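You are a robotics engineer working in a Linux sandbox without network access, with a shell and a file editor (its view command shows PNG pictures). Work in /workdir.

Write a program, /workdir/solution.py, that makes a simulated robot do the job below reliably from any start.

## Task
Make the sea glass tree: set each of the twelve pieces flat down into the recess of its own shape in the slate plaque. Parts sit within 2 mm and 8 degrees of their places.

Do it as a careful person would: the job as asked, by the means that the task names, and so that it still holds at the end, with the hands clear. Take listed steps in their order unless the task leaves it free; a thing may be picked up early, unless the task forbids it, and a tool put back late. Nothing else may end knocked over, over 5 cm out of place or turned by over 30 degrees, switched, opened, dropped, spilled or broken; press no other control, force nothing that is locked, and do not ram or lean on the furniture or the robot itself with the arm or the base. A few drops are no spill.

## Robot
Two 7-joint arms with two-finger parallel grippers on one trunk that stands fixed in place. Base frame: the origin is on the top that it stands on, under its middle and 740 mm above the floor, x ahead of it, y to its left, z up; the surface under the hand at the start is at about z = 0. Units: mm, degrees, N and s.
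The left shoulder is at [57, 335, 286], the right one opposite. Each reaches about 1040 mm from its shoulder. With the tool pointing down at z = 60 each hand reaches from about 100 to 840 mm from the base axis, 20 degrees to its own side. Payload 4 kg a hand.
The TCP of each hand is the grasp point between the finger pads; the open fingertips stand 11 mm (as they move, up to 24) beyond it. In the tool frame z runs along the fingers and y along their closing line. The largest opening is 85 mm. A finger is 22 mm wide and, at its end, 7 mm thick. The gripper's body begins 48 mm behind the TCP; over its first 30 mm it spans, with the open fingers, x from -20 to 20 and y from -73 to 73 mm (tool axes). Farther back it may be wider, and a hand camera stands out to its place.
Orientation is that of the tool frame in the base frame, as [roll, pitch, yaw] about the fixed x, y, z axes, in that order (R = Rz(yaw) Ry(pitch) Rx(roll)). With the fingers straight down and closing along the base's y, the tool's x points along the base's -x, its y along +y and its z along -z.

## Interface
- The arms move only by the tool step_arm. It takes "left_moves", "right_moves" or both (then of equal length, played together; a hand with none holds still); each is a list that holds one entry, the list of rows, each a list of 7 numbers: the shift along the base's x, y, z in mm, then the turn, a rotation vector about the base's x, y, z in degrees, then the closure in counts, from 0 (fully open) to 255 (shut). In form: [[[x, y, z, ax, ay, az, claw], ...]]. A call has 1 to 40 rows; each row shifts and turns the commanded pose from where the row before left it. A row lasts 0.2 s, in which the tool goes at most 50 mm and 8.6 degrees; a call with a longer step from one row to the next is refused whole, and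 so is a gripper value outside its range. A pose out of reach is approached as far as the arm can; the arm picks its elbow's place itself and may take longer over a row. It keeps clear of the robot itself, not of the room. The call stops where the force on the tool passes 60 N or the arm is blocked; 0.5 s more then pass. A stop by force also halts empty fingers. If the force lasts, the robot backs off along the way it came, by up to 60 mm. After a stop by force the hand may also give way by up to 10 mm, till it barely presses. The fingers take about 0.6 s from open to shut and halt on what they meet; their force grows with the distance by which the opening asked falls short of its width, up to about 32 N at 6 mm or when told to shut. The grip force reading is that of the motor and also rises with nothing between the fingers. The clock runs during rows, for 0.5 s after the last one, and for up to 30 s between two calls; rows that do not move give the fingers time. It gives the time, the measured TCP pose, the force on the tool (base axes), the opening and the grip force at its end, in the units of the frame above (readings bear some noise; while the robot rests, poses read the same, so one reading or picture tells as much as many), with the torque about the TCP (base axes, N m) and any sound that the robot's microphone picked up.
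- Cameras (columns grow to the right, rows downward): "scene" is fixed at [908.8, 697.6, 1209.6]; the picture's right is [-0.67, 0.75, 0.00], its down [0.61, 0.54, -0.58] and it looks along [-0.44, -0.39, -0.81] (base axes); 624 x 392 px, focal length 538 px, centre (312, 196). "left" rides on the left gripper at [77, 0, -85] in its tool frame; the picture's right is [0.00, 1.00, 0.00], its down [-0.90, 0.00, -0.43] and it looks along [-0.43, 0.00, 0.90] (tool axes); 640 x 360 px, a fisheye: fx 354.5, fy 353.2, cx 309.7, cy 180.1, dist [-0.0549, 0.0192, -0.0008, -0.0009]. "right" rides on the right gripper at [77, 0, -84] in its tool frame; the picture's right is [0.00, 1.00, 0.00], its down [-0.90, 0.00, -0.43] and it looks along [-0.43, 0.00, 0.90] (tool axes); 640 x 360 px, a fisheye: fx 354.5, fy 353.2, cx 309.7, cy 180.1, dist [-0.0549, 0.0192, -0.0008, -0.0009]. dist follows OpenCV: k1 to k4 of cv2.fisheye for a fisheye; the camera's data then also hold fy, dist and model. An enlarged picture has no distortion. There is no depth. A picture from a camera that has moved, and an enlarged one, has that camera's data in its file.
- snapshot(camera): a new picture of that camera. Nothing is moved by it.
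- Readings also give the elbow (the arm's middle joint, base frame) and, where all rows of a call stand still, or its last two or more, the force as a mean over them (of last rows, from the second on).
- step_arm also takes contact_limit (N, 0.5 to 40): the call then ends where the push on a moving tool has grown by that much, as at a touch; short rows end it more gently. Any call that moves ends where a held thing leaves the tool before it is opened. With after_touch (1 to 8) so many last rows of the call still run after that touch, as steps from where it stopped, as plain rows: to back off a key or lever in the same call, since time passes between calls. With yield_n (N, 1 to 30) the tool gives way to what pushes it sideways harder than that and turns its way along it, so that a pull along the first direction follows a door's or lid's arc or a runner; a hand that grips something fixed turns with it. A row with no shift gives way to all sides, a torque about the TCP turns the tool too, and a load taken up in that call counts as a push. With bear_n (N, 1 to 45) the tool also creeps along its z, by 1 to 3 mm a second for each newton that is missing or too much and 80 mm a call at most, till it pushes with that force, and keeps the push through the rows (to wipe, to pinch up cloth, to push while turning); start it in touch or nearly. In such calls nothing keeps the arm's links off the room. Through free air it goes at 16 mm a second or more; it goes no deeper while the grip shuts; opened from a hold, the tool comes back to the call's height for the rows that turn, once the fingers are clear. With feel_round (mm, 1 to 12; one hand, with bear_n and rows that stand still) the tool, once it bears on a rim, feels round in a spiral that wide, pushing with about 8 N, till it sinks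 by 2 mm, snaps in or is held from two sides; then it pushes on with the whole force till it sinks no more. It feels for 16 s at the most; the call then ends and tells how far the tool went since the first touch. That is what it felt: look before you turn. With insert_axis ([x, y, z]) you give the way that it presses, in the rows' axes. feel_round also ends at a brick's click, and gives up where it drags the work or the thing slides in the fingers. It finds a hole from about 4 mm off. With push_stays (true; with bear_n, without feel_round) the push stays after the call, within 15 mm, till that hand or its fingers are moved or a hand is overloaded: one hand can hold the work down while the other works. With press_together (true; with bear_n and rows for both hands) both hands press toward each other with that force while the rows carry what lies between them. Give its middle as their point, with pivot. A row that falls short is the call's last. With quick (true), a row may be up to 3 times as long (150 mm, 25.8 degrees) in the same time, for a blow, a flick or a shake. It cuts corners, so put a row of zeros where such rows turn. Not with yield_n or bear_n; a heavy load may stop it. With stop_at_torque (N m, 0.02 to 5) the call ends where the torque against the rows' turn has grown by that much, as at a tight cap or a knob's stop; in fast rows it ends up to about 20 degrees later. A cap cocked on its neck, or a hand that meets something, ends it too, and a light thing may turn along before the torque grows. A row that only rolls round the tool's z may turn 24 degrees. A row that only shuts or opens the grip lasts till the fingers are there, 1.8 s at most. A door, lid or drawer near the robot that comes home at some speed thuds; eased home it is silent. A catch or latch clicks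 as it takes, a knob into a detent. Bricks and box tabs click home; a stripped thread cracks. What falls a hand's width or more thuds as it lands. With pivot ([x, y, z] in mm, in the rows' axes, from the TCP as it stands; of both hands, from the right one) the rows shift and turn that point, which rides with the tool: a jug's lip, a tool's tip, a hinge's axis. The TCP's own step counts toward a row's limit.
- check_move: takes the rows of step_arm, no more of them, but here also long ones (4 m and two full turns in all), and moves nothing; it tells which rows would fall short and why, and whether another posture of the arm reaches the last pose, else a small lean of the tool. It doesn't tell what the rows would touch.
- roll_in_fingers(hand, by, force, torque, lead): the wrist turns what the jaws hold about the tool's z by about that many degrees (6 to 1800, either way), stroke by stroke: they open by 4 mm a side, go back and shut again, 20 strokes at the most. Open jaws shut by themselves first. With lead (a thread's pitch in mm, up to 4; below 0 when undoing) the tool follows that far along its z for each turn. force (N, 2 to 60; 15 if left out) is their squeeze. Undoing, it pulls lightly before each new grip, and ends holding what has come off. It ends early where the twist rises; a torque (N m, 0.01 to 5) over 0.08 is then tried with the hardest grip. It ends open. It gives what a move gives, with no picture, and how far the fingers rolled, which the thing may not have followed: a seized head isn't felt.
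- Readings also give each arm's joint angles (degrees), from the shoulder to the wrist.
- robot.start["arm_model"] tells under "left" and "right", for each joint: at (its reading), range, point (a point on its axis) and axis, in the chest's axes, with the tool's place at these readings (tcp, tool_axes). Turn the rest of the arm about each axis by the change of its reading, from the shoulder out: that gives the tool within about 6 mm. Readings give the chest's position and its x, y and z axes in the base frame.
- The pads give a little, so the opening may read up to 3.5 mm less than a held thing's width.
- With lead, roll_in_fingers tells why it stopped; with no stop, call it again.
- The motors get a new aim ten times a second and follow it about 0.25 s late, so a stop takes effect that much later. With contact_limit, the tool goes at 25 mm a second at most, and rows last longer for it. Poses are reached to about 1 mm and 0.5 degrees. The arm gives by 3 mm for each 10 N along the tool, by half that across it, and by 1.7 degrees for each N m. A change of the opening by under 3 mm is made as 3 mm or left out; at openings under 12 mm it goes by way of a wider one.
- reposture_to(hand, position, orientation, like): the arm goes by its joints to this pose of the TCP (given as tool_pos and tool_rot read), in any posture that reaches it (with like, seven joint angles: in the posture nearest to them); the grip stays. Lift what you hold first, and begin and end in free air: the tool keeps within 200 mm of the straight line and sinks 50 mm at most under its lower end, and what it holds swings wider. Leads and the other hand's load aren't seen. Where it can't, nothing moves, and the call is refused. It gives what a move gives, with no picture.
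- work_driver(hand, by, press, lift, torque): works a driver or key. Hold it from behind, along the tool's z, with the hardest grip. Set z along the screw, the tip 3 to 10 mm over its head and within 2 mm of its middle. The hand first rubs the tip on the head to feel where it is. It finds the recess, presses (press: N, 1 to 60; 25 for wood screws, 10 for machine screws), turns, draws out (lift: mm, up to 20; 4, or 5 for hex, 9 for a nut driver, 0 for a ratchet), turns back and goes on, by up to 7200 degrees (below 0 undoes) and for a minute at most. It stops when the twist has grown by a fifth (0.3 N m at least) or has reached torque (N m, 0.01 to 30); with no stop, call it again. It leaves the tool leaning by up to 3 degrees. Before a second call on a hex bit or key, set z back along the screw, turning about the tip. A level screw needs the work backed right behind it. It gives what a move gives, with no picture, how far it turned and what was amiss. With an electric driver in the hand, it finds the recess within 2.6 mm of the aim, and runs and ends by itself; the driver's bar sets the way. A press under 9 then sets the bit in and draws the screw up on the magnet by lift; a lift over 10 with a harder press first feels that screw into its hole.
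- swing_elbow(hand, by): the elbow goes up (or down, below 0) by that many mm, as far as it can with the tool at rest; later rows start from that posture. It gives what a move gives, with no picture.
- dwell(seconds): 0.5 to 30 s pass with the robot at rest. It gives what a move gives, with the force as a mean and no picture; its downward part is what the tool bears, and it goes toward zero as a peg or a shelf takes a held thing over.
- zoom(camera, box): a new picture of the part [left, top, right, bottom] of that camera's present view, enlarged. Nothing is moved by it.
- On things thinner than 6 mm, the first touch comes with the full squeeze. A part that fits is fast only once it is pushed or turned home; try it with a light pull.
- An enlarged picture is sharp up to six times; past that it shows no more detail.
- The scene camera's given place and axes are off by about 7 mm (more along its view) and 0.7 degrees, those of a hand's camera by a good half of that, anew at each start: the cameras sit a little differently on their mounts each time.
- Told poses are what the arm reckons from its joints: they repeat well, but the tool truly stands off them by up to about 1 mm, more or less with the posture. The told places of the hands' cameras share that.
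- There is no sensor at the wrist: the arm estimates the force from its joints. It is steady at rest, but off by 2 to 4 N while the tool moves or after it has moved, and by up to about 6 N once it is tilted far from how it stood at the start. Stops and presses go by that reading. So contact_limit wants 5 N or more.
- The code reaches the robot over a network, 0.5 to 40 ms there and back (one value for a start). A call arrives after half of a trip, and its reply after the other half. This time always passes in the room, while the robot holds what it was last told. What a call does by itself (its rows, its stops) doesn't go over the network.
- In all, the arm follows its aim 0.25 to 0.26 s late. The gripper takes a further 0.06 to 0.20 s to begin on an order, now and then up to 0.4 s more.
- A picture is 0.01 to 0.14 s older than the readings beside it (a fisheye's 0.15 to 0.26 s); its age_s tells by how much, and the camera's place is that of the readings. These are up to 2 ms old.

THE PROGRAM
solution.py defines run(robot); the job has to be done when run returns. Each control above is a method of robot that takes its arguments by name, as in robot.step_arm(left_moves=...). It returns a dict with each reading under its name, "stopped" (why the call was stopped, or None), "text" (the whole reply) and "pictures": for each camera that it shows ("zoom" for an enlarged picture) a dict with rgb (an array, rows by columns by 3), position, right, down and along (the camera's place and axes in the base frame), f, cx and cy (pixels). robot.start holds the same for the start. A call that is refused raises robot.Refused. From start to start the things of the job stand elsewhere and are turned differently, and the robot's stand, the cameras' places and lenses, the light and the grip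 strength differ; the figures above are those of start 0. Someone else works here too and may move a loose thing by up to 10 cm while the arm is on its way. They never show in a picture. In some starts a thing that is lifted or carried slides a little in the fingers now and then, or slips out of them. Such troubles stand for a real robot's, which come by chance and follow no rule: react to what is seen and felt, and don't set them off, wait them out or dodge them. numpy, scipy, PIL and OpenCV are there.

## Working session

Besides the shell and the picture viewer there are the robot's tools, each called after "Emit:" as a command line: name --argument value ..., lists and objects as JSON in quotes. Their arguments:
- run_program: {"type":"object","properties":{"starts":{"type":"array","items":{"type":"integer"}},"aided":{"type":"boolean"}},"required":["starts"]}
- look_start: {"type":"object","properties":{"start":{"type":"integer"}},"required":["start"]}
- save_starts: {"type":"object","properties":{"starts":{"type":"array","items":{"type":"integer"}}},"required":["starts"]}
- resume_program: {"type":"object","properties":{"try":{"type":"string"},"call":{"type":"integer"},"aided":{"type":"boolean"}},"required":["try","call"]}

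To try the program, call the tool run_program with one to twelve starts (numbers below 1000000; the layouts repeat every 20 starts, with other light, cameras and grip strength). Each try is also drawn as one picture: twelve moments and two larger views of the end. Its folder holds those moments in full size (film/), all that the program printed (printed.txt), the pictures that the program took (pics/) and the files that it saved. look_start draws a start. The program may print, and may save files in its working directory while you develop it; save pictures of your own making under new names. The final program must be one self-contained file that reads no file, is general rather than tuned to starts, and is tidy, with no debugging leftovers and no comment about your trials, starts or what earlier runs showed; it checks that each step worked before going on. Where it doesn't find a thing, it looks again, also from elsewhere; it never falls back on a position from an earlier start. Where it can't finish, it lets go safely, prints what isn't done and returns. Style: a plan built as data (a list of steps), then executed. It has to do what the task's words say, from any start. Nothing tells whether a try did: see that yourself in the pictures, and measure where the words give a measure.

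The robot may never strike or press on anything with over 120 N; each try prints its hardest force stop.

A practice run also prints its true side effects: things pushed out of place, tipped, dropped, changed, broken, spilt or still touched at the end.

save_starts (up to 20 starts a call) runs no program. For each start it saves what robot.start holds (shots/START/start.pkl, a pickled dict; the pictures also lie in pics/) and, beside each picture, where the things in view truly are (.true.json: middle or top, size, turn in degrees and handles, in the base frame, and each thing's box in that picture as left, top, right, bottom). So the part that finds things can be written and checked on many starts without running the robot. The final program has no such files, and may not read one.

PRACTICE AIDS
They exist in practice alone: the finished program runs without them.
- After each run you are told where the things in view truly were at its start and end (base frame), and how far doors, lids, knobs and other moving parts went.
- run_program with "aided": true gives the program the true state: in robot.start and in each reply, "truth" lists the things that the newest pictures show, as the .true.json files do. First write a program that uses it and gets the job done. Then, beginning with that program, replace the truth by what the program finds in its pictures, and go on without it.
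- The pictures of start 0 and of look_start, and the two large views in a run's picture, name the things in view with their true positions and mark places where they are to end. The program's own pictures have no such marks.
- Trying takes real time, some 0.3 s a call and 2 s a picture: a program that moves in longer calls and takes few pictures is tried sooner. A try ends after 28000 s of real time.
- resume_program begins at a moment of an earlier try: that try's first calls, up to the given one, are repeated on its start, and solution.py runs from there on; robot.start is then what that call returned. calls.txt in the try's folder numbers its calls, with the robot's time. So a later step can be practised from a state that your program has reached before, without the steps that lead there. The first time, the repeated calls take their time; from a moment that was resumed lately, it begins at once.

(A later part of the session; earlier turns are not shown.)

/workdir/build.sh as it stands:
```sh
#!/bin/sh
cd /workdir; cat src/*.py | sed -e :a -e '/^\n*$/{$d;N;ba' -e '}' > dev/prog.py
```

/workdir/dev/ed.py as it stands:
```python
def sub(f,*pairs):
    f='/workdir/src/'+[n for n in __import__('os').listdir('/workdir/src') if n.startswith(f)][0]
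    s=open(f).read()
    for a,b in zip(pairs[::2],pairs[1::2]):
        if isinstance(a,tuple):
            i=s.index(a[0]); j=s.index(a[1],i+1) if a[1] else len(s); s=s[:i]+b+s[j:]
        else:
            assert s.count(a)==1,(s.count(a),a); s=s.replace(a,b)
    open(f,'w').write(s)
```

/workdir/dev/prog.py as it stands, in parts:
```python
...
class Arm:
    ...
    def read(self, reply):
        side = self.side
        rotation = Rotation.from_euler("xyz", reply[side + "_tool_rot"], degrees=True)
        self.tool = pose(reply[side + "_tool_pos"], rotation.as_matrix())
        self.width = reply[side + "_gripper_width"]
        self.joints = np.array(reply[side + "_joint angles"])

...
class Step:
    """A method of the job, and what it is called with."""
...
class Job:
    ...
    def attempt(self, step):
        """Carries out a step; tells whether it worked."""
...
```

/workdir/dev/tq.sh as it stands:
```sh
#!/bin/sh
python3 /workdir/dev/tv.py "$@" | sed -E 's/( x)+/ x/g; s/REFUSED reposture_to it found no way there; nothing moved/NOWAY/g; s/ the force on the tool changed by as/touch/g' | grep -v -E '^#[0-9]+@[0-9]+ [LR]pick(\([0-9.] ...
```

```bash
cd /workdir && ./build.sh && python3 -c "
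import sys; sys.path.insert(0,'dev'); import prog; print('ok', hasattr(prog,'fit_held'), hasattr(prog.Arm,'rise'))" && cat solution.py && python3 -m pyflakes dev/prog.py 2>&1 | head; sed -n 196,232p runs/016_start9/trace.txt | cut -c1-190
```

```text
ok True True
import sys; sys.path.insert(0,'/workdir/dev')
from tracer import run
python3.13: No module named pyflakes
[480 t753]   check: left hand would fall short: row 6, 7, 8 (row 6: the arm would meet the other arm; short by 28.0 mm and 4.0 degrees; another posture of the arm reaches the last pose)
[481 t753]   check: left hand would fall short: row 7, 8, 9 (row 7: the arm would meet the other arm; short by 28.0 mm and 4.0 degrees; another posture of the arm reaches the last pose)
[482 t753]   check: left hand would fall short: row 8, 9, 10, 11, 12, 13, 14, 15, 16, 17, 18, 19, 20 (row 8: joint 6, 7 at its end (1 is at the shoulder); short by 1.0 mm and 16.0 degrees; a
[482 t753]   TROUBLE drag the left arm finds no way to [ 169. -341.   94.]
[482 t753]  plan cost inf
[482 t753]  DRAG right #5 [310.7 159.4  44.5] yaw180 tilt180 [-4.2 -4.2  0. ]
[489 t770]   settle [-0.5 -0.1  0.8 -0.1  0.1  0.1]
[490 t772]    STOP stopped in row 5 (right hand): the force on the tool changed by as much as was asked; the 
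[490 t772]   feel left 3.4 [-0.   0.9  3.4 -0.1  0.1  0.1] F [-1.7 -1.4  1.2]
[492 t775]  FIND #5
[503 t794]   rec81 blue 3 #5 [310.7 160.1   9.2] yaw-15 tilt90 err0.26 d0.26 [0.37, 0.37]
[506 t802]   rec82 blue 4 #5 [310.7 160.1   9.1] yaw-15 tilt90 err0.23 d0.23 [0.33, 0.39]
[509 t808]   rec83 blue 5 #5 [310.6 160.1   9.2] yaw-15 tilt90 err0.22 d0.22 [0.32, 0.37]
[512 t817]   rec84 blue 6 #5 [310.6 160.1   9.1] yaw-15 tilt90 err0.21 d0.21 [0.34, 0.39]
[512 t817]  plan cost inf
[512 t817]  DRAG right #5 [310.6 160.1  44.5] yaw180 tilt180 [ 0. -6.  0.]
[519 t839]   settle [-0.2  0.9  0.1  0.   0.1 -0.2]
[520 t840]   feel left 3.6 [-0.2  0.   3.6  0.3 -0.4  0.3] F [-3.  -4.5  6.4]
[522 t844]  FIND #5
[533 t863]   rec85 blue 3 #5 [310.9 156.4   9.2] yaw-14 tilt90 err0.26 d0.26 [0.34, 0.35]
[536 t870]   rec86 blue 4 #5 [311.  156.4   9.1] yaw-14 tilt90 err0.24 d0.24 [0.38, 0.42]
[539 t877]   rec87 blue 5 #5 [310.9 156.5   9.2] yaw-14 tilt90 err0.23 d0.23 [0.38, 0.4]
[542 t885]   rec88 blue 6 #5 [311.  156.5   9.3] yaw-14 tilt90 err0.21 d0.21 [0.37, 0.51]
[542 t885]  plan cost 7.9
[542 t885]  PICK left #5 grasp(w38 flaw1.9 appr[ 0.  -0.9 -0.5] at[-2.2 23.5 14.3])
[545 t891]   fit89 pick #5 err0.07 seen0.7 [-0.1 -0.2  0.1  0.  -0.   0.2]
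[548 t894]   settle [-1.   0.2  1.   0.   0.   0.3]
[549 t896]   feel left -0.6 [ 0.1  0.5 -0.5 -0.2 -0.3 -0.2] F [0.6 0.4 0.3]
[550 t897]   closed 38.8 vs 38.3
[552 t899]   fit90 measure_grip #5 err0.06 seen0.9 [ 0.1  0.5  0.2 -0.5  0.2 -0.2]
[552 t899]  LAY_DOWN left
[555 t905]   feel left 0.6 [-0.1 -0.6  0.6 -0.1  0.   0. ] F [1.3 0.5 0.4]
[558 t908]   fit91 lay_down #5 err0.05 seen1.0 [ 0.5  0.1  0.1  0.   0.  -0.5]
[558 t908]  plan cost 0.5
[558 t908]  PICK left #5 grasp(w20 flaw0.1 appr[ 0.  0. -1.] at[13.9 -0.9 23.9])
[561 t912]   fit92 pick #5 err0.10 seen1.0 [ 0.1 -0.5  0.  -0.  -0.  -0.2]
[563 t915]   feel left 0.1 [-0.3  0.1  0.1  0.   0.4  0.2] F [ 1.  -0.1 -0.4]
```

Emit:
run_program --starts '[9,11,12,13,14,16,17,18]' --aided true

```text
start 9: the program ran to its end; ended at 1195 s after 724 calls; force stops 0; side effects: none; picture: runs/017_start9/film.png
truly, at the start (base frame, mm): slate plaque middle [265.0, 15.0, 8.0], turned 90.0 degrees; sea glass piece middle [366.0, -197.0, 25.0], turned -101.0 degrees; sea glass piece middle [358.0, -370.0, 7.0], turned -112.0 degrees; sea glass piece middle [233.0, 188.0, 25.0], turned 161.0 degrees; sea glass piece middle [171.0, -342.0, 12.0], turned -13.0 degrees; sea glass piece middle [139.0, 175.0, 7.0], turned -6.0 degrees; sea glass piece middle [309.0, 160.0, 8.0], turned -14.0 degrees; sea glass piece middle [431.0, 347.0, 7.0], turned -141.0 degrees; sea glass piece middle [410.0, 260.0, 18.0], turned -11.0 degrees; sea glass piece middle [220.0, -303.0, 25.0], turned -55.0 degrees; sea glass piece middle [333.0, -279.0, 25.0], turned -145.0 degrees; sea glass piece middle [203.0, -163.0, 25.0], turned -67.0 degrees; sea glass piece middle [338.0, 294.0, 25.0], turned -33.0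 degrees; first glass board middle [279.0, -248.0, 9.0], turned 85.0 degrees; second glass board middle [280.0, 260.0, 9.0], turned 90.0 degrees
truly, at the end (base frame, mm): slate plaque middle [265.0, 15.0, 8.0], turned 90.0 degrees; sea glass piece middle [150.0, 15.0, 18.0], turned 91.0 degrees; sea glass piece middle [198.0, 15.0, 18.0], turned 90.0 degrees; sea glass piece middle [244.0, -13.0, 18.0], turned 90.0 degrees; sea glass piece middle [243.0, 45.0, 18.0], turned 90.0 degrees; sea glass piece middle [286.0, -41.0, 18.0], turned 90.0 degrees; sea glass piece middle [290.0, 15.0, 18.0], turned 90.0 degrees; sea glass piece middle [288.0, 70.0, 18.0], turned 90.0 degrees; sea glass piece middle [331.0, -67.0, 18.0], turned 90.0 degrees; sea glass piece middle [333.0, -12.0, 18.0], turned 89.0 degrees; sea glass piece middle [334.0, 42.0, 18.0], turned 89.0 degrees; sea glass piece middle [332.0, 99.0, 18.0], turned 90.0 degrees; sea glass piece middle [379.0, 14.0, 18.0], turned 90.0 degrees
pick (left arm, blue sail): it no longer lies as it did
All twelve pieces sit in their recesses.
TRUTH bad [] [1.2 1. ]
calls 723 sim 1194s real 1466s

start 11: the program ran to its end; ended at 750 s after 526 calls; force stops 0; side effects: none; picture: runs/017_start11/film.png
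truly, at the start (base frame, mm): slate plaque middle [304.0, -19.0, 8.0], turned 92.0 degrees; sea glass piece middle [364.0, -213.0, 25.0], turned -45.0 degrees; sea glass piece middle [400.0, -406.0, 7.0], turned -7.0 degrees; sea glass piece middle [313.0, 186.0, 25.0], turned 89.0 degrees; sea glass piece middle [355.0, -319.0, 25.0], turned -82.0 degrees; sea glass piece middle [380.0, 147.0, 25.0], turned -10.0 degrees; sea glass piece middle [176.0, 203.0, 10.0], turned 68.0 degrees; sea glass piece middle [500.0, 246.0, 7.0], turned 137.0 degrees; sea glass piece middle [450.0, 182.0, 11.0], turned -95.0 degrees; sea glass piece middle [273.0, -343.0, 25.0], turned 177.0 degrees; sea glass piece middle [255.0, -252.0, 25.0], turned 66.0 degrees; sea glass piece middle [247.0, -187.0, 19.0], turned -45.0 degrees; sea glass piece middle [243.0, 343.0, 7.0], turned 3.0 degrees; second glass board middle [318.0, 212.0, 9.0], turned 88.0 degrees; first glass board middle [330.0, -280.0, 9.0], turned 90.0 degrees
truly, at the end (base frame, mm): slate plaque middle [304.0, -19.0, 8.0], turned 92.0 degrees; sea glass piece middle [190.0, -23.0, 18.0], turned 92.0 degrees; sea glass piece middle [236.0, -22.0, 18.0], turned 91.0 degrees; sea glass piece middle [284.0, -46.0, 18.0], turned 92.0 degrees; sea glass piece middle [280.0, 9.0, 18.0], turned 93.0 degrees; sea glass piece middle [328.0, -74.0, 18.0], turned 93.0 degrees; sea glass piece middle [328.0, -17.0, 18.0], turned 92.0 degrees; sea glass piece middle [325.0, 37.0, 18.0], turned 92.0 degrees; sea glass piece middle [374.0, -98.0, 18.0], turned 92.0 degrees; sea glass piece middle [374.0, -43.0, 18.0], turned 92.0 degrees; sea glass piece middle [372.0, 12.0, 18.0], turned 92.0 degrees; sea glass piece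 middle [366.0, 68.0, 18.0], turned 92.0 degrees; sea glass piece middle [418.0, -16.0, 18.0], turned 92.0 degrees; first glass board middle [330.0, -280.0, 9.0], turned 90.0 degrees
All twelve pieces sit in their recesses.
TRUTH bad [] [1.4 1. ]
calls 525 sim 750s real 981s

start 12: the program ran to its end; ended at 800 s after 584 calls; force stops 0; side effects: none; picture: runs/017_start12/film.png
truly, at the start (base frame, mm): slate plaque middle [335.0, -15.0, 8.0], turned -90.0 degrees; sea glass piece middle [342.0, 242.0, 25.0], turned 154.0 degrees; sea glass piece middle [206.0, 287.0, 25.0], turned 28.0 degrees; sea glass piece middle [488.0, -187.0, 16.0], turned -169.0 degrees; sea glass piece middle [438.0, 178.0, 20.0], turned 42.0 degrees; sea glass piece middle [447.0, -305.0, 25.0], turned -111.0 degrees; sea glass piece middle [531.0, -308.0, 25.0], turned -97.0 degrees; sea glass piece middle [335.0, -398.0, 7.0], turned -55.0 degrees; sea glass piece middle [342.0, -329.0, 25.0], turned 178.0 degrees; sea glass piece middle [461.0, 338.0, 7.0], turned -140.0 degrees; sea glass piece middle [374.0, 320.0, 25.0], turned 26.0 degrees; sea glass piece middle [269.0, 368.0, 17.0], turned -19.0 degrees; sea glass piece middle [474.0, -366.0, 25.0], turned 119.0 degrees; second glass board middle [418.0, -289.0, 9.0], turned -89.0 degrees; first glass board middle [314.0, 266.0, 9.0], turned -98.0 degrees
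truly, at the end (base frame, mm): slate plaque middle [335.0, -15.0, 8.0], turned -90.0 degrees; sea glass piece middle [450.0, -16.0, 18.0], turned -90.0 degrees; sea glass piece middle [403.0, -15.0, 18.0], turned -90.0 degrees; sea glass piece middle [356.0, 13.0, 18.0], turned -90.0 degrees; sea glass piece middle [357.0, -44.0, 18.0], turned -91.0 degrees; sea glass piece middle [315.0, 41.0, 18.0], turned -90.0 degrees; sea glass piece middle [310.0, -16.0, 18.0], turned -90.0 degrees; sea glass piece middle [312.0, -71.0, 18.0], turned -90.0 degrees; sea glass piece middle [268.0, 66.0, 18.0], turned -90.0 degrees; sea glass piece middle [267.0, 12.0, 18.0], turned -90.0 degrees; sea glass piece middle [266.0, -43.0, 18.0], turned -91.0 degrees; sea glass piece middle [268.0, -99.0, 18.0], turned -91.0 degrees; sea glass piece middle [221.0, -15.0, 18.0], turned -90.0 degrees
pick (right arm, blue bar): it has slipped out of the fingers
All twelve pieces sit in their recesses.
TRUTH bad [] [1.2 1. ]
calls 583 sim 800s real 1037s

start 13: the program ran to its end; ended at 851 s after 608 calls; force stops 0; side effects: none; picture: runs/017_start13/film.png
truly, at the start (base frame, mm): slate plaque middle [374.0, -49.0, 8.0], turned -85.0 degrees; sea glass piece middle [399.0, -304.0, 25.0], turned 150.0 degrees; sea glass piece middle [460.0, -381.0, 11.0], turned -166.0 degrees; sea glass piece middle [325.0, 233.0, 25.0], turned 25.0 degrees; sea glass piece middle [329.0, -396.0, 12.0], turned -29.0 degrees; sea glass piece middle [198.0, 140.0, 25.0], turned 111.0 degrees; sea glass piece middle [336.0, 287.0, 25.0], turned -99.0 degrees; sea glass piece middle [385.0, 159.0, 25.0], turned 156.0 degrees; sea glass piece middle [499.0, 169.0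, 7.0], turned 84.0 degrees; sea glass piece middle [426.0, -238.0, 25.0], turned -60.0 degrees; sea glass piece middle [194.0, -182.0, 7.0], turned 162.0 degrees; sea glass piece middle [311.0, -185.0, 24.0], turned 78.0 degrees; sea glass piece middle [179.0, 280.0, 12.0], turned 82.0 degrees; second glass board middle [301.0, 207.0, 9.0], turned 78.0 degrees; first glass board middle [336.0, -282.0, 9.0], turned 91.0 degrees
truly, at the end (base frame, mm): slate plaque middle [374.0, -49.0, 8.0], turned -85.0 degrees; sea glass piece middle [488.0, -38.0, 18.0], turned -84.0 degrees; sea glass piece middle [442.0, -42.0, 18.0], turned -85.0 degrees; sea glass piece middle [393.0, -20.0, 18.0], turned -85.0 degrees; sea glass piece middle [400.0, -76.0, 18.0], turned -85.0 degrees; sea glass piece middle [348.0, 4.0, 18.0], turned -84.0 degrees; sea glass piece middle [351.0, -51.0, 18.0], turned -84.0 degrees; sea glass piece middle [356.0, -107.0, 18.0], turned -85.0 degrees; sea glass piece middle [300.0, 26.0, 18.0], turned -84.0 degrees; sea glass piece middle [305.0, -28.0, 18.0], turned -85.0 degrees; sea glass piece middle [308.0, -84.0, 18.0], turned -85.0 degrees; sea glass piece middle [317.0, -140.0, 18.0], turned -85.0 degrees; sea glass piece middle [261.0, -58.0, 18.0], turned -85.0 degrees; first glass board middle [336.0, -282.0, 9.0], turned 91.0 degrees
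pick (right arm, blue bar): it has slipped out of the fingers
seat (right arm): it has shifted in the fingers
All twelve pieces sit in their recesses.
TRUTH bad [] [1.6 1. ]
calls 607 sim 851s real 1111s

start 14: the program ran to its end; ended at 779 s after 566 calls; force stops 0; side effects: none; picture: runs/017_start14/film.png
truly, at the start (base frame, mm): slate plaque middle [265.0, 65.0, 8.0], turned 90.0 degrees; sea glass piece middle [388.0, -145.0, 25.0], turned 62.0 degrees; sea glass piece middle [386.0, -252.0, 25.0], turned -123.0 degrees; sea glass piece middle [346.0, 233.0, 25.0], turned -112.0 degrees; sea glass piece middle [261.0, -249.0, 25.0], turned 20.0 degrees; sea glass piece middle [242.0, 405.0, 25.0], turned -149.0 degrees; sea glass piece middle [256.0, 329.0, 25.0], turned 42.0 degrees; sea glass piece middle [360.0, 330.0, 25.0], turned 135.0 degrees; sea glass piece middle [446.0, 360.0, 7.0], turned -51.0 degrees; sea glass piece middle [204.0, -105.0, 25.0], turned 58.0 degrees; sea glass piece middle [257.0, -117.0, 25.0], turned 81.0 degrees; sea glass piece middle [147.0, -159.0, 17.0], turned 78.0 degrees; sea glass piece middle [169.0, 226.0, 12.0], turned 178.0 degrees; first glass board middle [277.0, -174.0, 9.0], turned 90.0 degrees; second glass board middle [267.0, 320.0, 9.0], turned 86.0 degrees
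truly, at the end (base frame, mm): slate plaque middle [265.0, 65.0, 8.0], turned 90.0 degrees; sea glass piece middle [151.0, 65.0, 18.0], turned 90.0 degrees; sea glass piece middle [197.0, 64.0, 18.0], turned 91.0 degrees; sea glass piece middle [244.0, 38.0, 18.0], turned 91.0 degrees; sea glass piece middle [242.0, 94.0, 18.0], turned 91.0 degrees; sea glass piece middle [286.0, 9.0, 18.0], turned 90.0 degrees; sea glass piece middle [289.0, 65.0, 18.0], turned 90.0 degrees; sea glass piece middle [288.0, 120.0, 18.0], turned 90.0 degrees; sea glass piece middle [331.0, -17.0, 18.0], turned 90.0 degrees; sea glass piece middle [334.0, 38.0, 18.0], turned 90.0 degrees; sea glass piece middle [334.0, 93.0, 18.0], turned 90.0 degrees; sea glass piece middle [330.0, 150.0, 18.0], turned 90.0 degrees; sea glass piece middle [379.0, 64.0, 18.0], turned 89.0 degrees; second glass board middle [267.0, 320.0, 9.0], turned 86.0 degrees
pick (left arm, blue sail): the left arm finds no way to [  96. -167.   63.]
pick (left arm, blue sail): the left arm finds no way to [  96. -167.   63.]
pick (left arm, blue sail): the left arm finds no way to [ 102. -163.   68.]
pick (left arm, blue sail): the left arm finds no way to [ 102. -163.   68.]
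All twelve pieces sit in their recesses.
TRUTH bad [] [1.1 1. ]
calls 565 sim 779s real 987s

start 16: the program ran to its end; ended at 751 s after 534 calls; force stops 0; side effects: none; picture: runs/017_start16/film.png
truly, at the start (base frame, mm): slate plaque middle [315.0, 65.0, 8.0], turned 90.0 degrees; sea glass piece middle [438.0, -172.0, 25.0], turned -55.0 degrees; sea glass piece middle [398.0, -271.0, 25.0], turned 147.0 degrees; sea glass piece middle [431.0, 247.0, 25.0], turned -93.0 degrees; sea glass piece middle [204.0, -184.0, 20.0], turned 1.0 degrees; sea glass piece middle [353.0, 219.0, 7.0], turned -45.0 degrees; sea glass piece middle [371.0, 350.0, 25.0], turned -31.0 degrees; sea glass piece middle [484.0, 330.0, 7.0], turned -156.0 degrees; sea glass piece middle [395.0, 423.0, 7.0], turned 126.0 degrees; sea glass piece middle [262.0, -268.0, 25.0], turned 159.0 degrees; sea glass piece middle [348.0, -130.0, 25.0], turned -107.0 degrees; sea glass piece middle [223.0, -102.0, 15.0], turned -167.0 degrees; sea glass piece middle [240.0, 412.0, 12.0], turned -4.0 degrees; first glass board middle [330.0, -206.0, 9.0], turned 88.0 degrees; second glass board middle [330.0, 310.0, 9.0], turned 90.0 degrees
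truly, at the end (base frame, mm): slate plaque middle [315.0, 65.0, 8.0], turned 90.0 degrees; sea glass piece middle [200.0, 65.0, 18.0], turned 90.0 degrees; sea glass piece middle [247.0, 64.0, 18.0], turned 90.0 degrees; sea glass piece middle [293.0, 38.0, 18.0], turned 90.0 degrees; sea glass piece middle [293.0, 94.0, 18.0], turned 90.0 degrees; sea glass piece middle [336.0, 10.0, 18.0], turned 89.0 degrees; sea glass piece middle [339.0, 65.0, 18.0], turned 90.0 degrees; sea glass piece middle [338.0, 121.0, 18.0], turned 90.0 degrees; sea glass piece middle [381.0, -17.0, 18.0], turned 89.0 degrees; sea glass piece middle [383.0, 38.0, 18.0], turned 90.0 degrees; sea glass piece middle [384.0, 93.0, 18.0], turned 90.0 degrees; sea glass piece middle [381.0, 151.0, 18.0], turned 90.0 degrees; sea glass piece middle [429.0, 64.0, 18.0], turned 90.0 degrees; second glass board middle [330.0, 310.0, 9.0], turned 90.0 degrees
All twelve pieces sit in their recesses.
TRUTH bad [] [1.2 1. ]
calls 533 sim 751s real 977s

start 17: the program ran to its end; ended at 1053 s after 727 calls; force stops 0; side effects: none; picture: runs/017_start17/film.png
truly, at the start (base frame, mm): slate plaque middle [254.0, -22.0, 8.0], turned 94.0 degrees; sea glass piece middle [392.0, -196.0, 25.0], turned 98.0 degrees; sea glass piece middle [392.0, -263.0, 25.0], turned -16.0 degrees; sea glass piece middle [285.0, 213.0, 25.0], turned 55.0 degrees; sea glass piece middle [286.0, -363.0, 20.0], turned 25.0 degrees; sea glass piece middle [193.0, 312.0, 4.0], turned 5.0 degrees; sea glass piece middle [196.0, 243.0, 25.0], turned 19.0 degrees; sea glass piece middle [426.0, 252.0, 7.0], turned 67.0 degrees; sea glass piece middle [362.0, 330.0, 7.0], turned 135.0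 degrees; sea glass piece middle [120.0, -233.0, 7.0], turned 169.0 degrees; sea glass piece middle [325.0, -207.0, 25.0], turned -44.0 degrees; sea glass piece middle [184.0, -372.0, 6.0], turned -172.0 degrees; sea glass piece middle [268.0, 305.0, 15.0], turned -16.0 degrees; first glass board middle [278.0, -271.0, 9.0], turned 89.0 degrees; second glass board middle [280.0, 210.0, 9.0], turned 90.0 degrees
truly, at the end (base frame, mm): slate plaque middle [254.0, -22.0, 8.0], turned 94.0 degrees; sea glass piece middle [140.0, -30.0, 18.0], turned 94.0 degrees; sea glass piece middle [186.0, -27.0, 18.0], turned 94.0 degrees; sea glass piece middle [235.0, -51.0, 18.0], turned 95.0 degrees; sea glass piece middle [280.0, -76.0, 18.0], turned 95.0 degrees; sea glass piece middle [277.0, -20.0, 18.0], turned 94.0 degrees; sea glass piece middle [272.0, 35.0, 18.0], turned 94.0 degrees; sea glass piece middle [326.0, -99.0, 18.0], turned 94.0 degrees; sea glass piece middle [324.0, -43.0, 18.0], turned 94.0 degrees; sea glass piece middle [321.0, 11.0, 18.0], turned 94.0 degrees; sea glass piece middle [368.0, -15.0, 18.0], turned 94.0 degrees
pick (right arm, green tip): the fingers did not close on it as planned
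seat (left arm): it has slipped out of the fingers
All twelve pieces sit in their recesses.
TRUTH bad [] [1.3 1. ]
calls 726 sim 1053s real 1337s

start 18: the program ran to its end; ended at 789 s after 580 calls; force stops 0; side effects: none; picture: runs/017_start18/film.png
truly, at the start (base frame, mm): slate plaque middle [315.0, -35.0, 8.0], turned 90.0 degrees; sea glass piece middle [225.0, -385.0, 25.0], turned 76.0 degrees; sea glass piece middle [397.0, -312.0, 25.0], turned 121.0 degrees; sea glass piece middle [159.0, 309.0, 11.0], turned -21.0 degrees; sea glass piece middle [204.0, -229.0, 25.0], turned 114.0 degrees; sea glass piece middle [191.0, 98.0, 7.0], turned 40.0 degrees; sea glass piece middle [279.0, 181.0, 25.0], turned -7.0 degrees; sea glass piece middle [406.0, 321.0, 7.0], turned -18.0 degrees; sea glass piece middle [362.0, 241.0, 25.0], turned 144.0 degrees; sea glass piece middle [308.0, -320.0, 25.0], turned 179.0 degrees; sea glass piece middle [373.0, -229.0, 25.0], turned 168.0 degrees; sea glass piece middle [326.0, -405.0, 15.0], turned 1.0 degrees; sea glass piece middle [449.0, 180.0, 7.0], turned 158.0 degrees; second glass board middle [276.0, 238.0, 9.0], turned 104.0 degrees; first glass board middle [325.0, -309.0, 9.0], turned 91.0 degrees
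truly, at the end (base frame, mm): slate plaque middle [315.0, -35.0, 8.0], turned 90.0 degrees; sea glass piece middle [201.0, -34.0, 18.0], turned 91.0 degrees; sea glass piece middle [248.0, -35.0, 18.0], turned 90.0 degrees; sea glass piece middle [294.0, -62.0, 18.0], turned 90.0 degrees; sea glass piece middle [292.0, -5.0, 18.0], turned 90.0 degrees; sea glass piece middle [336.0, -90.0, 18.0], turned 90.0 degrees; sea glass piece middle [339.0, -35.0, 18.0], turned 89.0 degrees; sea glass piece middle [338.0, 21.0, 18.0], turned 91.0 degrees; sea glass piece middle [381.0, -117.0, 18.0], turned 90.0 degrees; sea glass piece middle [384.0, -62.0, 18.0], turned 90.0 degrees; sea glass piece middle [384.0, -8.0, 18.0], turned 89.0 degrees; sea glass piece middle [381.0, 50.0, 18.0], turned 90.0 degrees; sea glass piece middle [429.0, -36.0, 18.0], turned 91.0 degrees; first glass board middle [325.0, -309.0, 9.0], turned 91.0 degrees
lay down (left arm): it has slipped out of the fingers
All twelve pieces sit in their recesses.
TRUTH bad [] [1. 1.]
calls 579 sim 789s real 1027s
```

```bash
cd /workdir && W=330 dev/tq.sh 017 | head -70
```

```text
== 017_start11
 survey plq1(err0 e0.31 9.1mm 1.2d)
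#0@229 Lpick seat [244:touch] left1.4
#7@366 Lpick(1.0) fit76(pick e0.25 0.5mm 0.3d) hand_over seat
#11@440 Lpick(0.6) hand_over seat review reposture
TRUTH [] [1.4 1. ] end t750
== 017_start12
 survey
#5@219 Rpick [228: the held thing left the tool; the c] !![228:it has slipped out of the fingers] find rec44:blu3:0.48 rec45:blu4:0.53 survey Rpick hand_over seat
#2@426 Rpick(1.3) hand_over lay_down Lpick seat
#10@514 Lpick seat review reposture
TRUTH [] [1.2 1. ] end t800
== 017_start13
 survey plq5(err0 e0.47 6.9mm 2.2d) plq7(err0 e0.49 5.4mm 4.2d)
#9@228 Lpick seat left1.5
#5@331 Rpick [340: the held thing left the tool; the c] !![340:it has slipped out of the fingers] find rec73:blu3:none survey plq74(err0 e0.36 1.7mm 0.6d) Lpick hand_over seat !![427:it has shifted in the fingers] lay_down Rpick seat
#3@453 Rpick fit88(pick e0.24 0.3mm 0.2d) hand_over seat
#1@487 Rpick(1.5) fit96(pick e0.27 0.7mm 0.3d) fit97(fit_ e0.26 1.1mm 0.4d) fit99(<gen e0.17 2.9mm 3.6d) fit100(<gen e0.16 3.6mm 0.4d) fit106(<gen e0.18 1.5mm 7.8d) hand_over seat
#11@525 Lpick(0.6) hand_over seat reposture review
TRUTH [] [1.6 1. ] end t851
== 017_start14
 survey reposture reposture reposture
#9@234 Lpick reposture seat [258:touch]
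#8@261 Lpick seat [278:touch]
#10@384 Lpick x [388:NOWAY] x reposture !![392:the left arm finds no way to [ 96. -167. 63.]] Lpick [394:NOWAY] reposture !![396:the left arm finds no way to [ 96. -167. 63.]] Lpick(0.8) [398:NOWAY] reposture !![400:the left arm finds no way to [ 102. -163. 68.]] Lpick(0.8) [402:NOWAY] reposture !![404:the left arm finds no way 
#11@404 Lpick(1.4) lay_down fit80(lay_ e0.22 2.0mm 0.2d) find Rpick seat review reposture
TRUTH [] [1.1 1. ] end t779
== 017_start16
 survey
#3@341 Lpick(0.8) lay_down fit77(lay_ e0.23 1.8mm 1.3d) find Lpick fit80(fit_ e0.33 2.4mm 0.1d) fit92(<gen e0.1 3.5mm 10.9d) fit93(<gen e0.08 4.3mm 7.8d) fit94(<gen e0.1 4.0mm 10.4d) seat
#10@383 drag [389:touch] left3.9 find Lpick(0.7) reposture hand_over seat
#11@447 Lpick(1.4) lay_down Lpick seat review reposture
TRUTH [] [1.2 1. ] end t751
== 017_start17
 survey x reposture x reposture
#1@175 Rpick !![182:the fingers did not close on it as planned] !![183:the fingers did not close on it as planned] find rec29:gre3:0.42 rec30:gre4:0.44 rec31:gre5:0.45 survey Lpick seat
#9@264 Lpick seat [276: the held thing left the tool; the c] !![276:it has slipped out of the fingers] find fit41(in_r e0.16 5.7mm 1.3d) rec42:gre3:none survey drag [338:touch] left2.4 find Rpick(0.8) hand_over seat
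#0@386 Lpick seat [401:touch]
#2@404 Rpick reposture seat
#3@526 Rpick(0.9) seat x
#4@607 drag find x Lpick hand_over lay_down Lpick seat review
TRUTH [] [1.3 1. ] end t1053
== 017_start18
 survey
#6@324 Lpick seat left1.9
#2@414 Lpick(0.8) lay_down [426: the held thing left the tool; the c] !![426:it has slipped out of the fingers] find rec91:aqu3:0.48 rec92:aqu4:0.47 survey plq93(err0 e0.47 0.5mm 0.3d) Lpick(1.6) lay_down Lpick(0.8) hand_over fit102(fit_ e0.24 0.2mm 1.2d) fit109(<gen e0.13 1.2mm 13.4d) fit111(<gen e0.13 1.1mm 10.4d) fit115(<gen 
TRUTH [] [1. 1.] end t789
== 017_start9
 survey reposture reposture
#0@213 Rpick seat [231:touch]
#10@234 Lpick reposture fit43(pick e0.56 1.2mm 1.6d) !![244:it no longer lies as it did] find rec44:blu3:0.41 rec45:blu4:0.48 survey plq46(err0 e0.23 1.0mm 0.0d) reposture Lpick seat
#3@452 drag reposture find drag find drag find drag [517:touch] find drag [533:touch] left2.2 find drag left1.4 find Rpick hand_over fit89(fit_ e9.0 0.0mm 0.0d) fit92(<gen e0.13 2.9mm 2.6d) seat
#5@602 drag [610:touch] left3.5 find Lpick(1.9) lay_down Rpick seat
TRUTH [] [1.2 1. ] end t1194
```

View /workdir/runs/017_start17/film.png

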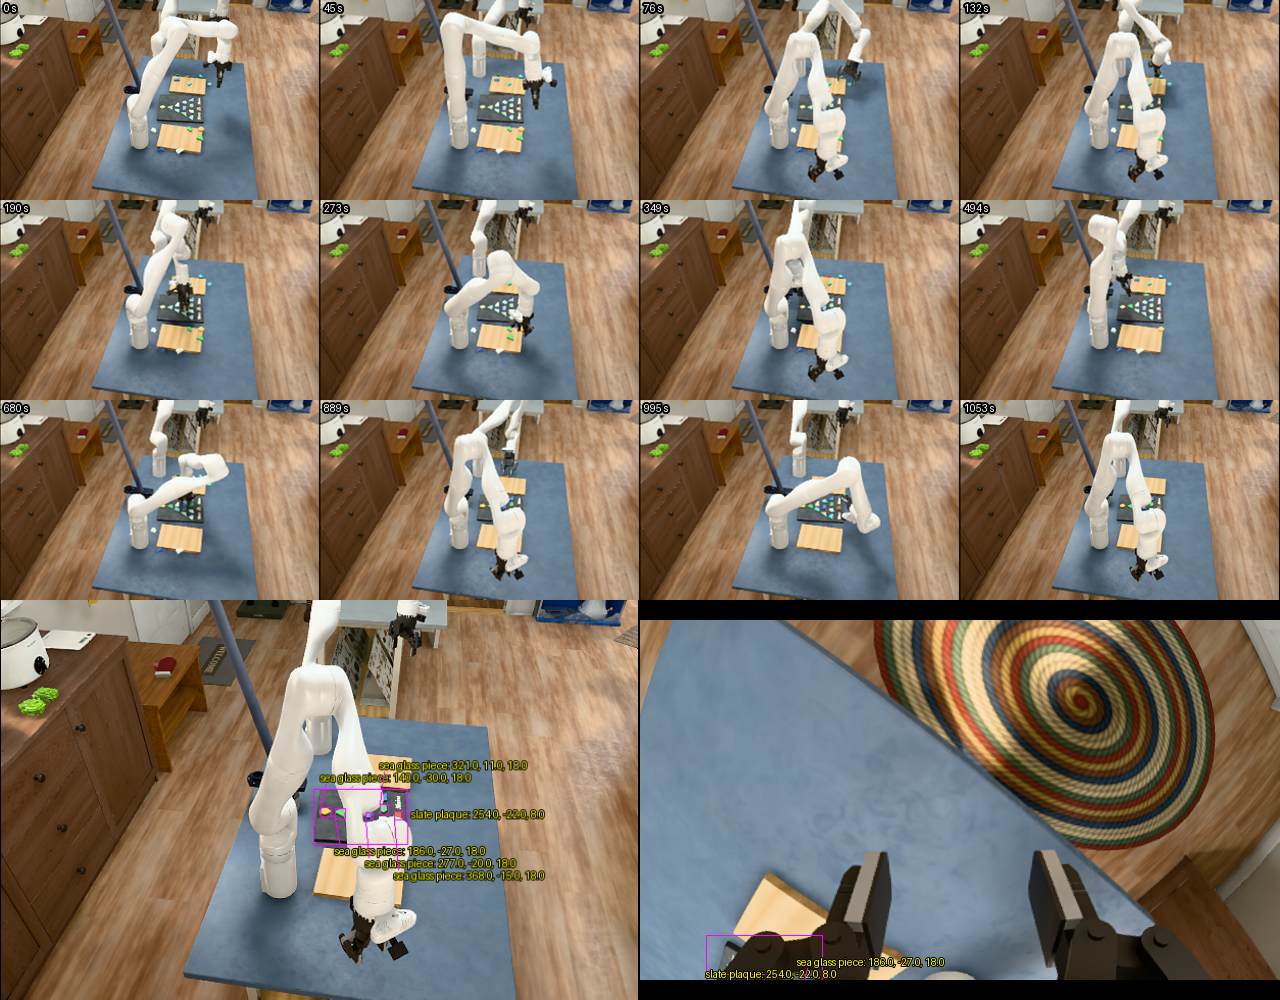

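```bash
cd /workdir && grep -n -A200 "^\[452 " runs/017_start9/trace.txt | grep -v "check:\|settle\|plan cost\|FIND" | head -34 | cut -c1-170; echo; grep -A8 "^\[175 .*PICK" runs/017_start17/trace.txt | cut -c1-170; grep "rec.*green.*#1" runs/017_start17/trace.txt | cut -c1-150
```

```text
155:[452 t734]   fit80 seat #1 err0.06 seen0.6 [ 0.8  0.3  0.   0.  -0.  -0.4]
157:[452 t734]  DRAG right #3 [ 176.1 -343.2   50.1] yaw-15 tilt140 [  6.  -10.4   0. ]
158-[457 t756]   reposture left
159-[465 t765]   feel left 1.0 [ 0.  -0.2  1.2 -0.  -0.   0.3] F [-0.9  0.4  3.9]
161-[477 t787]   rec81 white 3 #3 [ 167.9 -341.    10.2] yaw-13 tilt90 err0.11 d0.11 [0.34, 0.66]
163-[477 t787]  DRAG right #3 [ 178.6 -343.9   47.5] yaw-105 tilt140 [  6.  -10.4   0. ]
165-[483 t803]   feel left 0.4 [-0.1 -0.5  0.4 -0.5  0.1  0. ] F [-0.3 -1.8  4.3]
167-[495 t823]   rec82 white 3 #3 [ 167.2 -341.3   10.1] yaw-13 tilt90 err0.08 d0.08 [0.33, 0.51]
169-[495 t823]  DRAG right #3 [ 177.9 -344.2   47.4] yaw75 tilt140 [  6.  -10.4   0. ]
170-[500 t843]   feel left 0.5 [ 0.4  0.4  0.3 -0.1  0.   0.1] F [-1.1 -0.1  5.5]
172-[511 t861]   rec83 white 3 #3 [ 166.9 -340.8   10.1] yaw-13 tilt90 err0.08 d0.08 [0.33, 0.48]
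174-[511 t861]  DRAG right #3 [ 174.7 -342.9   50. ] yaw165 tilt140 [ 20.8 -12.    0. ]
176-[517 t882]    STOP stopped in row 5 (right hand): the force on the tool changed by as much as was asked; the 
177-[517 t882]   feel left 0.9 [ 1.1  0.   0.3 -0.1 -0.1  0.4] F [-0.4  0.5  3.7]
179-[529 t905]   rec84 white 3 #3 [ 166.3 -340.3    9.8] yaw-13 tilt90 err0.08 d0.08 [0.33, 0.55]
181-[529 t905]  DRAG right #3 [ 173.3 -336.3   49.7] yaw30 tilt140 [ 17. -17.   0.]
182-[533 t922]    STOP stopped in row 5 (right hand): the force on the tool changed by as much as was asked; the 
183-[533 t922]   feel left 2.2 [ 1.4  0.5  1.7 -0.3 -0.2  0.2] F [0.7 0.9 1.3]
185-[545 t944]   rec85 white 3 #3 [ 165.1 -340.9   10. ] yaw-13 tilt90 err0.07 d0.07 [0.53, 0.54]
187-[545 t944]  DRAG right #3 [ 174.8 -335.3   47.3] yaw-60 tilt140 [  6.  -10.4   0. ]
189-[552 t965]   feel left 1.4 [ 0.2  0.6  1.5  0.1 -0.  -0. ] F [2.8 0.4 6.8]
191-[564 t986]   rec86 white 3 #3 [ 166.3 -350.5   10.3] yaw-12 tilt90 err0.11 d0.11 [0.33, 0.58]
193-[564 t986]  PICK right #3 grasp(w12 flaw0.4 appr[-0.8 -0.6  0. ] at[11.6 20.1  0. ])
194-[567 t990]   fit87 pick #3 err0.21 seen1.0 [ 0.2  0.3  0.1 -0.  -0.  -0.2]
196-[571 t996]   feel left -0.3 [-0.3 -0.4 -0.2  0.3  0.2 -0. ] F [-0.5  1.3  3. ]
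197-[572 t997]   closed 12.7 vs 12.5
198-[574 t999]   fit88 fit_held #3 err0.13 seen0.1 [ 0.2  0.1 -0.2  1.7 -0.4  1.4]
199-[574 t999]  HAND_OVER right grasp(w40 flaw0.3 appr[ 0.  0. -1.] at[ 3.2 -5.6 22.2])
200-[579 t1010]   fit89 fit_held #3 err9.00 seen0.0 [0. 0. 0. 0. 0. 0.]
201-[579 t1010]   fit92 <genexpr> #3 err0.13 seen0.2 [ 2.9  0.1 -2.2  0.6  2.6  0.8]
202-[581 t1012]   fit105 fit_held #3 err0.07 seen0.6 [ 0.6  0.1  0.1 -1.  -1.6 -1.3]
203-[585 t1017]   feel left 0.3 [ 0.2  0.4 -0.1  0.  -0.   0.4] F [ 1.2 -0.3  1.1]
204-[586 t1019]   closed 40.7 vs 40.3
205-[590 t1024]   fit106 fit_held #3 err0.15 seen0.9 [ 0.3 -0.1 -0.2 -0.1 -0.3 -0.6]

[175 t261]  PICK right #1 grasp(w36 flaw0.1 appr[ 0.  0. -1.] at[ 4.5 -2.3 22.7])
[178 t265]   fit28 pick #1 err0.04 seen1.0 [-0.2 -0.   0.  -0.  -0.  -0.1]
[180 t268]   feel left -0.9 [ 0.   0.1 -0.9 -0.1  0.1 -0.2] F [ 1.3  1.  -0.7]
[182 t272]    TROUBLE close_on the fingers did not close on it as planned
[183 t273]   TROUBLE pick the fingers did not close on it as planned
[183 t273]  FIND #1
[192 t283]   rec29 green 3 #1 [ 384.7 -252.2   23.6] yaw-150 tilt0 err0.42 d0.42 [0.44, 0.45]
[195 t294]   rec30 green 4 #1 [ 383.1 -252.9   24.1] yaw-92 tilt180 err0.44 d0.44 [0.44, 0.48]
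[198 t301]   rec31 green 5 #1 [ 385.6 -251.8   23.2] yaw90 tilt0 err0.45 d0.45 [0.45, 0.47]
[156 t233]   rec25 green 3 #1 [ 390.7 -266.2   24.3] yaw-16 tilt0 err0.07 d0.07 [0.16, 0.21]
[192 t283]   rec29 green 3 #1 [ 384.7 -252.2   23.6] yaw-150 tilt0 err0.42 d0.42 [0.44, 0.45]
[195 t294]   rec30 green 4 #1 [ 383.1 -252.9   24.1] yaw-92 tilt180 err0.44 d0.44 [0.44, 0.48]
[198 t301]   rec31 green 5 #1 [ 385.6 -251.8   23.2] yaw90 tilt0 err0.45 d0.45 [0.45, 0.47]
[244 t377]    rec33 green 3 #1 [ 338.4 -269.4   24.4] yaw-18 tilt0 err0.10 d0.10 [0.18, 0.18]
```

```bash
cd /workdir && grep -A400 "^\[384 .*PICK" runs/017_start14/trace.txt | grep -v "settle" | cut -c1-200 | awk '/check:/{n++; if(n%6!=1) next} {print}' | head -50
```

```text
[384 t613]  PICK left #10 grasp(w29 flaw0.2 appr[ 0.  0. -1.] at[-1.7 -3.8 23.4])
[385 t613]   check: left hand would fall short: row 6, 7 (row 6: the arm would meet the robot's body; short by 14.0 mm and 0.0 degrees; another posture of the arm reaches the last pose)
[388 t616]   REFUSED reposture_to it found no way there; nothing moved
[392 t620]   reposture left
[392 t620]   TROUBLE pick the left arm finds no way to [  96. -167.   63.]
[392 t620]  plan cost 4.1
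[392 t620]  PICK left #10 grasp(w29 flaw0.2 appr[ 0.  0. -1.] at[-1.7 -3.8 23.4])
[394 t621]   REFUSED reposture_to it found no way there; nothing moved
[396 t623]   reposture left
[396 t623]   TROUBLE pick the left arm finds no way to [  96. -167.   63.]
[396 t623]  plan cost 5.3
[396 t623]  PICK left #10 grasp(w39 flaw0.8 appr[ 0.  0. -1.] at[ 4.1 -9.7 22.4])
[398 t625]   REFUSED reposture_to it found no way there; nothing moved
[400 t627]   reposture left
[400 t627]   TROUBLE pick the left arm finds no way to [ 102. -163.   68.]
[400 t627]  plan cost 5.7
[400 t627]  PICK left #10 grasp(w39 flaw0.8 appr[ 0.  0. -1.] at[ 4.1 -9.7 22.4])
[402 t628]   REFUSED reposture_to it found no way there; nothing moved
[404 t630]   reposture left
[404 t630]   TROUBLE pick the left arm finds no way to [ 102. -163.   68.]
[404 t630]  plan cost 5.7
[404 t630]  PICK left #11 grasp(w38 flaw1.4 appr[ 0.   0.7 -0.7] at[ -0.4 -22.4  18.4])
[407 t634]   fit78 pick #11 err0.09 seen1.0 [ 0.2  0.1  0.  -0.3 -0.   0. ]
[409 t637]   feel left -0.1 [ 0.1 -0.3 -0.5  0.1 -0.1  0. ] F [-0.8  1.1 -2.7]
[410 t639]   closed 38.3 vs 37.9
[412 t641]   fit79 fit_held #11 err0.08 seen0.9 [-0.2  0.2  0.1 -0.8 -0.1  0.1]
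[412 t641]  LAY_DOWN left
[415 t647]   feel left -0.2 [ 0.6 -0.2 -0.2 -0.1  0.3 -0.2] F [-0.1  1.3 -0.2]
[418 t650]   fit80 lay_down #11 err0.22 seen1.0 [ 2.   1.7  0.1 -0.   0.  -0.2]
[418 t650]  FIND #11
[427 t662]   rec81 brown 3 #11 [342.5 263.9  24.2] yaw145 tilt0 err0.17 d0.17 [0.37, 0.48]
[427 t662]  plan cost 0.6
[427 t662]  PICK right #11 grasp(w35 flaw0.1 appr[ 0.  0. -1.] at[ 1.7 -3.3 22.8])
[432 t677]   fit82 pick #11 err0.08 seen1.0 [ 0.8 -0.5  0.   0.  -0.  -0.3]
[435 t681]   feel left -0.1 [-0.1 -0.4 -0.1 -0.2  0.2 -0. ] F [ 1.  -1.6  0. ]
[436 t682]   closed 35.7 vs 35.3
[438 t684]   fit83 fit_held #11 err0.07 seen0.9 [ 0.   0.1  0.   0.2 -0.2  0.3]
[438 t684]  SEAT right
[441 t687]   fit84 fit_held #11 err0.10 seen0.8 [-0.1 -0.1  0.1  0.   0.   0.1]
[441 t687]   plq85 err0.09 seen0.39 [ 0.4 -0.3  0.  -0.  -0.  -0.1]
[443 t690]   feel left 0.7 [-0.2 -0.2  0.7 -0.3 -0.3 -0.2] F [ 0.4 -0.1 -1.6]
[446 t693]   fit86 seat #11 err0.08 seen0.7 [ 0.7 -0.4  0.   0.  -0.  -0.8]
[446 t693]  REVIEW
[474 t707]   reposture right
[487 t708]   fit87 in_recess #6 err0.08 seen0.5 [-0.  -1.1  0.  -0.6  0.2  0.5]
[487 t708]   fit88 in_recess #5 err0.09 seen0.5 [ 0.1 -0.7  0.   0.1 -0.   0. ]
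[487 t708]   fit89 in_recess #0 err0.08 seen0.5 [ 0.2 -0.8  0.   0.5  0.2 -0.1]
[487 t708]   fit90 in_recess #8 err0.08 seen0.5 [ 0.6 -0.4 -0.1  0.5 -0.8  0.6]
[487 t708]   fit91 in_recess #3 err0.07 seen0.6 [-0.1 -0.8  0.1 -0.3 -0.2  0.9]
[487 t708]   fit92 in_recess #7 err0.09 seen0.6 [-0.1 -0.8 -0.1 -0.1 -0.9  0.4]
```

```bash
cd /workdir/dev && cat > /tmp/e.py <<'E'
from ed import sub
sub('60','''        costs += alike * (3.0 if other is arm else 1.5)''','''        costs += 0.5 + 3 * alike if other is arm else 1.5 * alike''')
sub('70','''    for step in [Step("empty_hands")] + [Step("park", (arm,)) for arm in job.arms]:
        job.attempt(step)
''','''    job.attempt(Step("empty_hands"))
''')
E
PYTHONPATH=. python3 /tmp/e.py; ../build.sh; for m in black ruff autopep8 yapf pycodestyle; do python3 -m $m --version 2>/dev/null; done; awk '{l=length($0); if(l>100)a++; if(l>110)b++; if(l>120)c++} END{print a,b,c,NR}' prog.py; cat ../build.sh; python3 - <<'E'
import ast,re,collections
s=open('prog.py').read(); t=ast.parse(s)
names=collections.Counter(re.findall(r'\w+',s))
for n in ast.walk(t):
    if isinstance(n,(ast.FunctionDef,ast.ClassDef)) and names[n.name]<2: print('unused',n.name)
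    if isinstance(n,ast.Name) and isinstance(n.ctx,ast.Store) and names[n.id]<2: print('unused var',n.id)
    if isinstance(n,ast.alias) and names[(n.asname or n.name).split('.')[0]]<2: print('unused import',n.name)
    if isinstance(n,ast.Attribute) and isinstance(n.ctx,ast.Store) and names[n.attr]<2: print('unused attr',n.attr)
E
grep -n '.\{101,\}' ../src/*.py | cut -d: -f1 | uniq -c
```

```text
64 17 1 1909
#!/bin/sh
cd /workdir; cat src/*.py | sed -e :a -e '/^\n*$/{$d;N;ba' -e '}' > dev/prog.py
unused import field
unused __getitem__
unused __str__
      2 ../src/20_things.py
     15 ../src/30_vision.py
      2 ../src/35_chart.py
      6 ../src/40_arm.py
      2 ../src/50_grasps.py
     21 ../src/60_scene.py
     16 ../src/70_job.py
```

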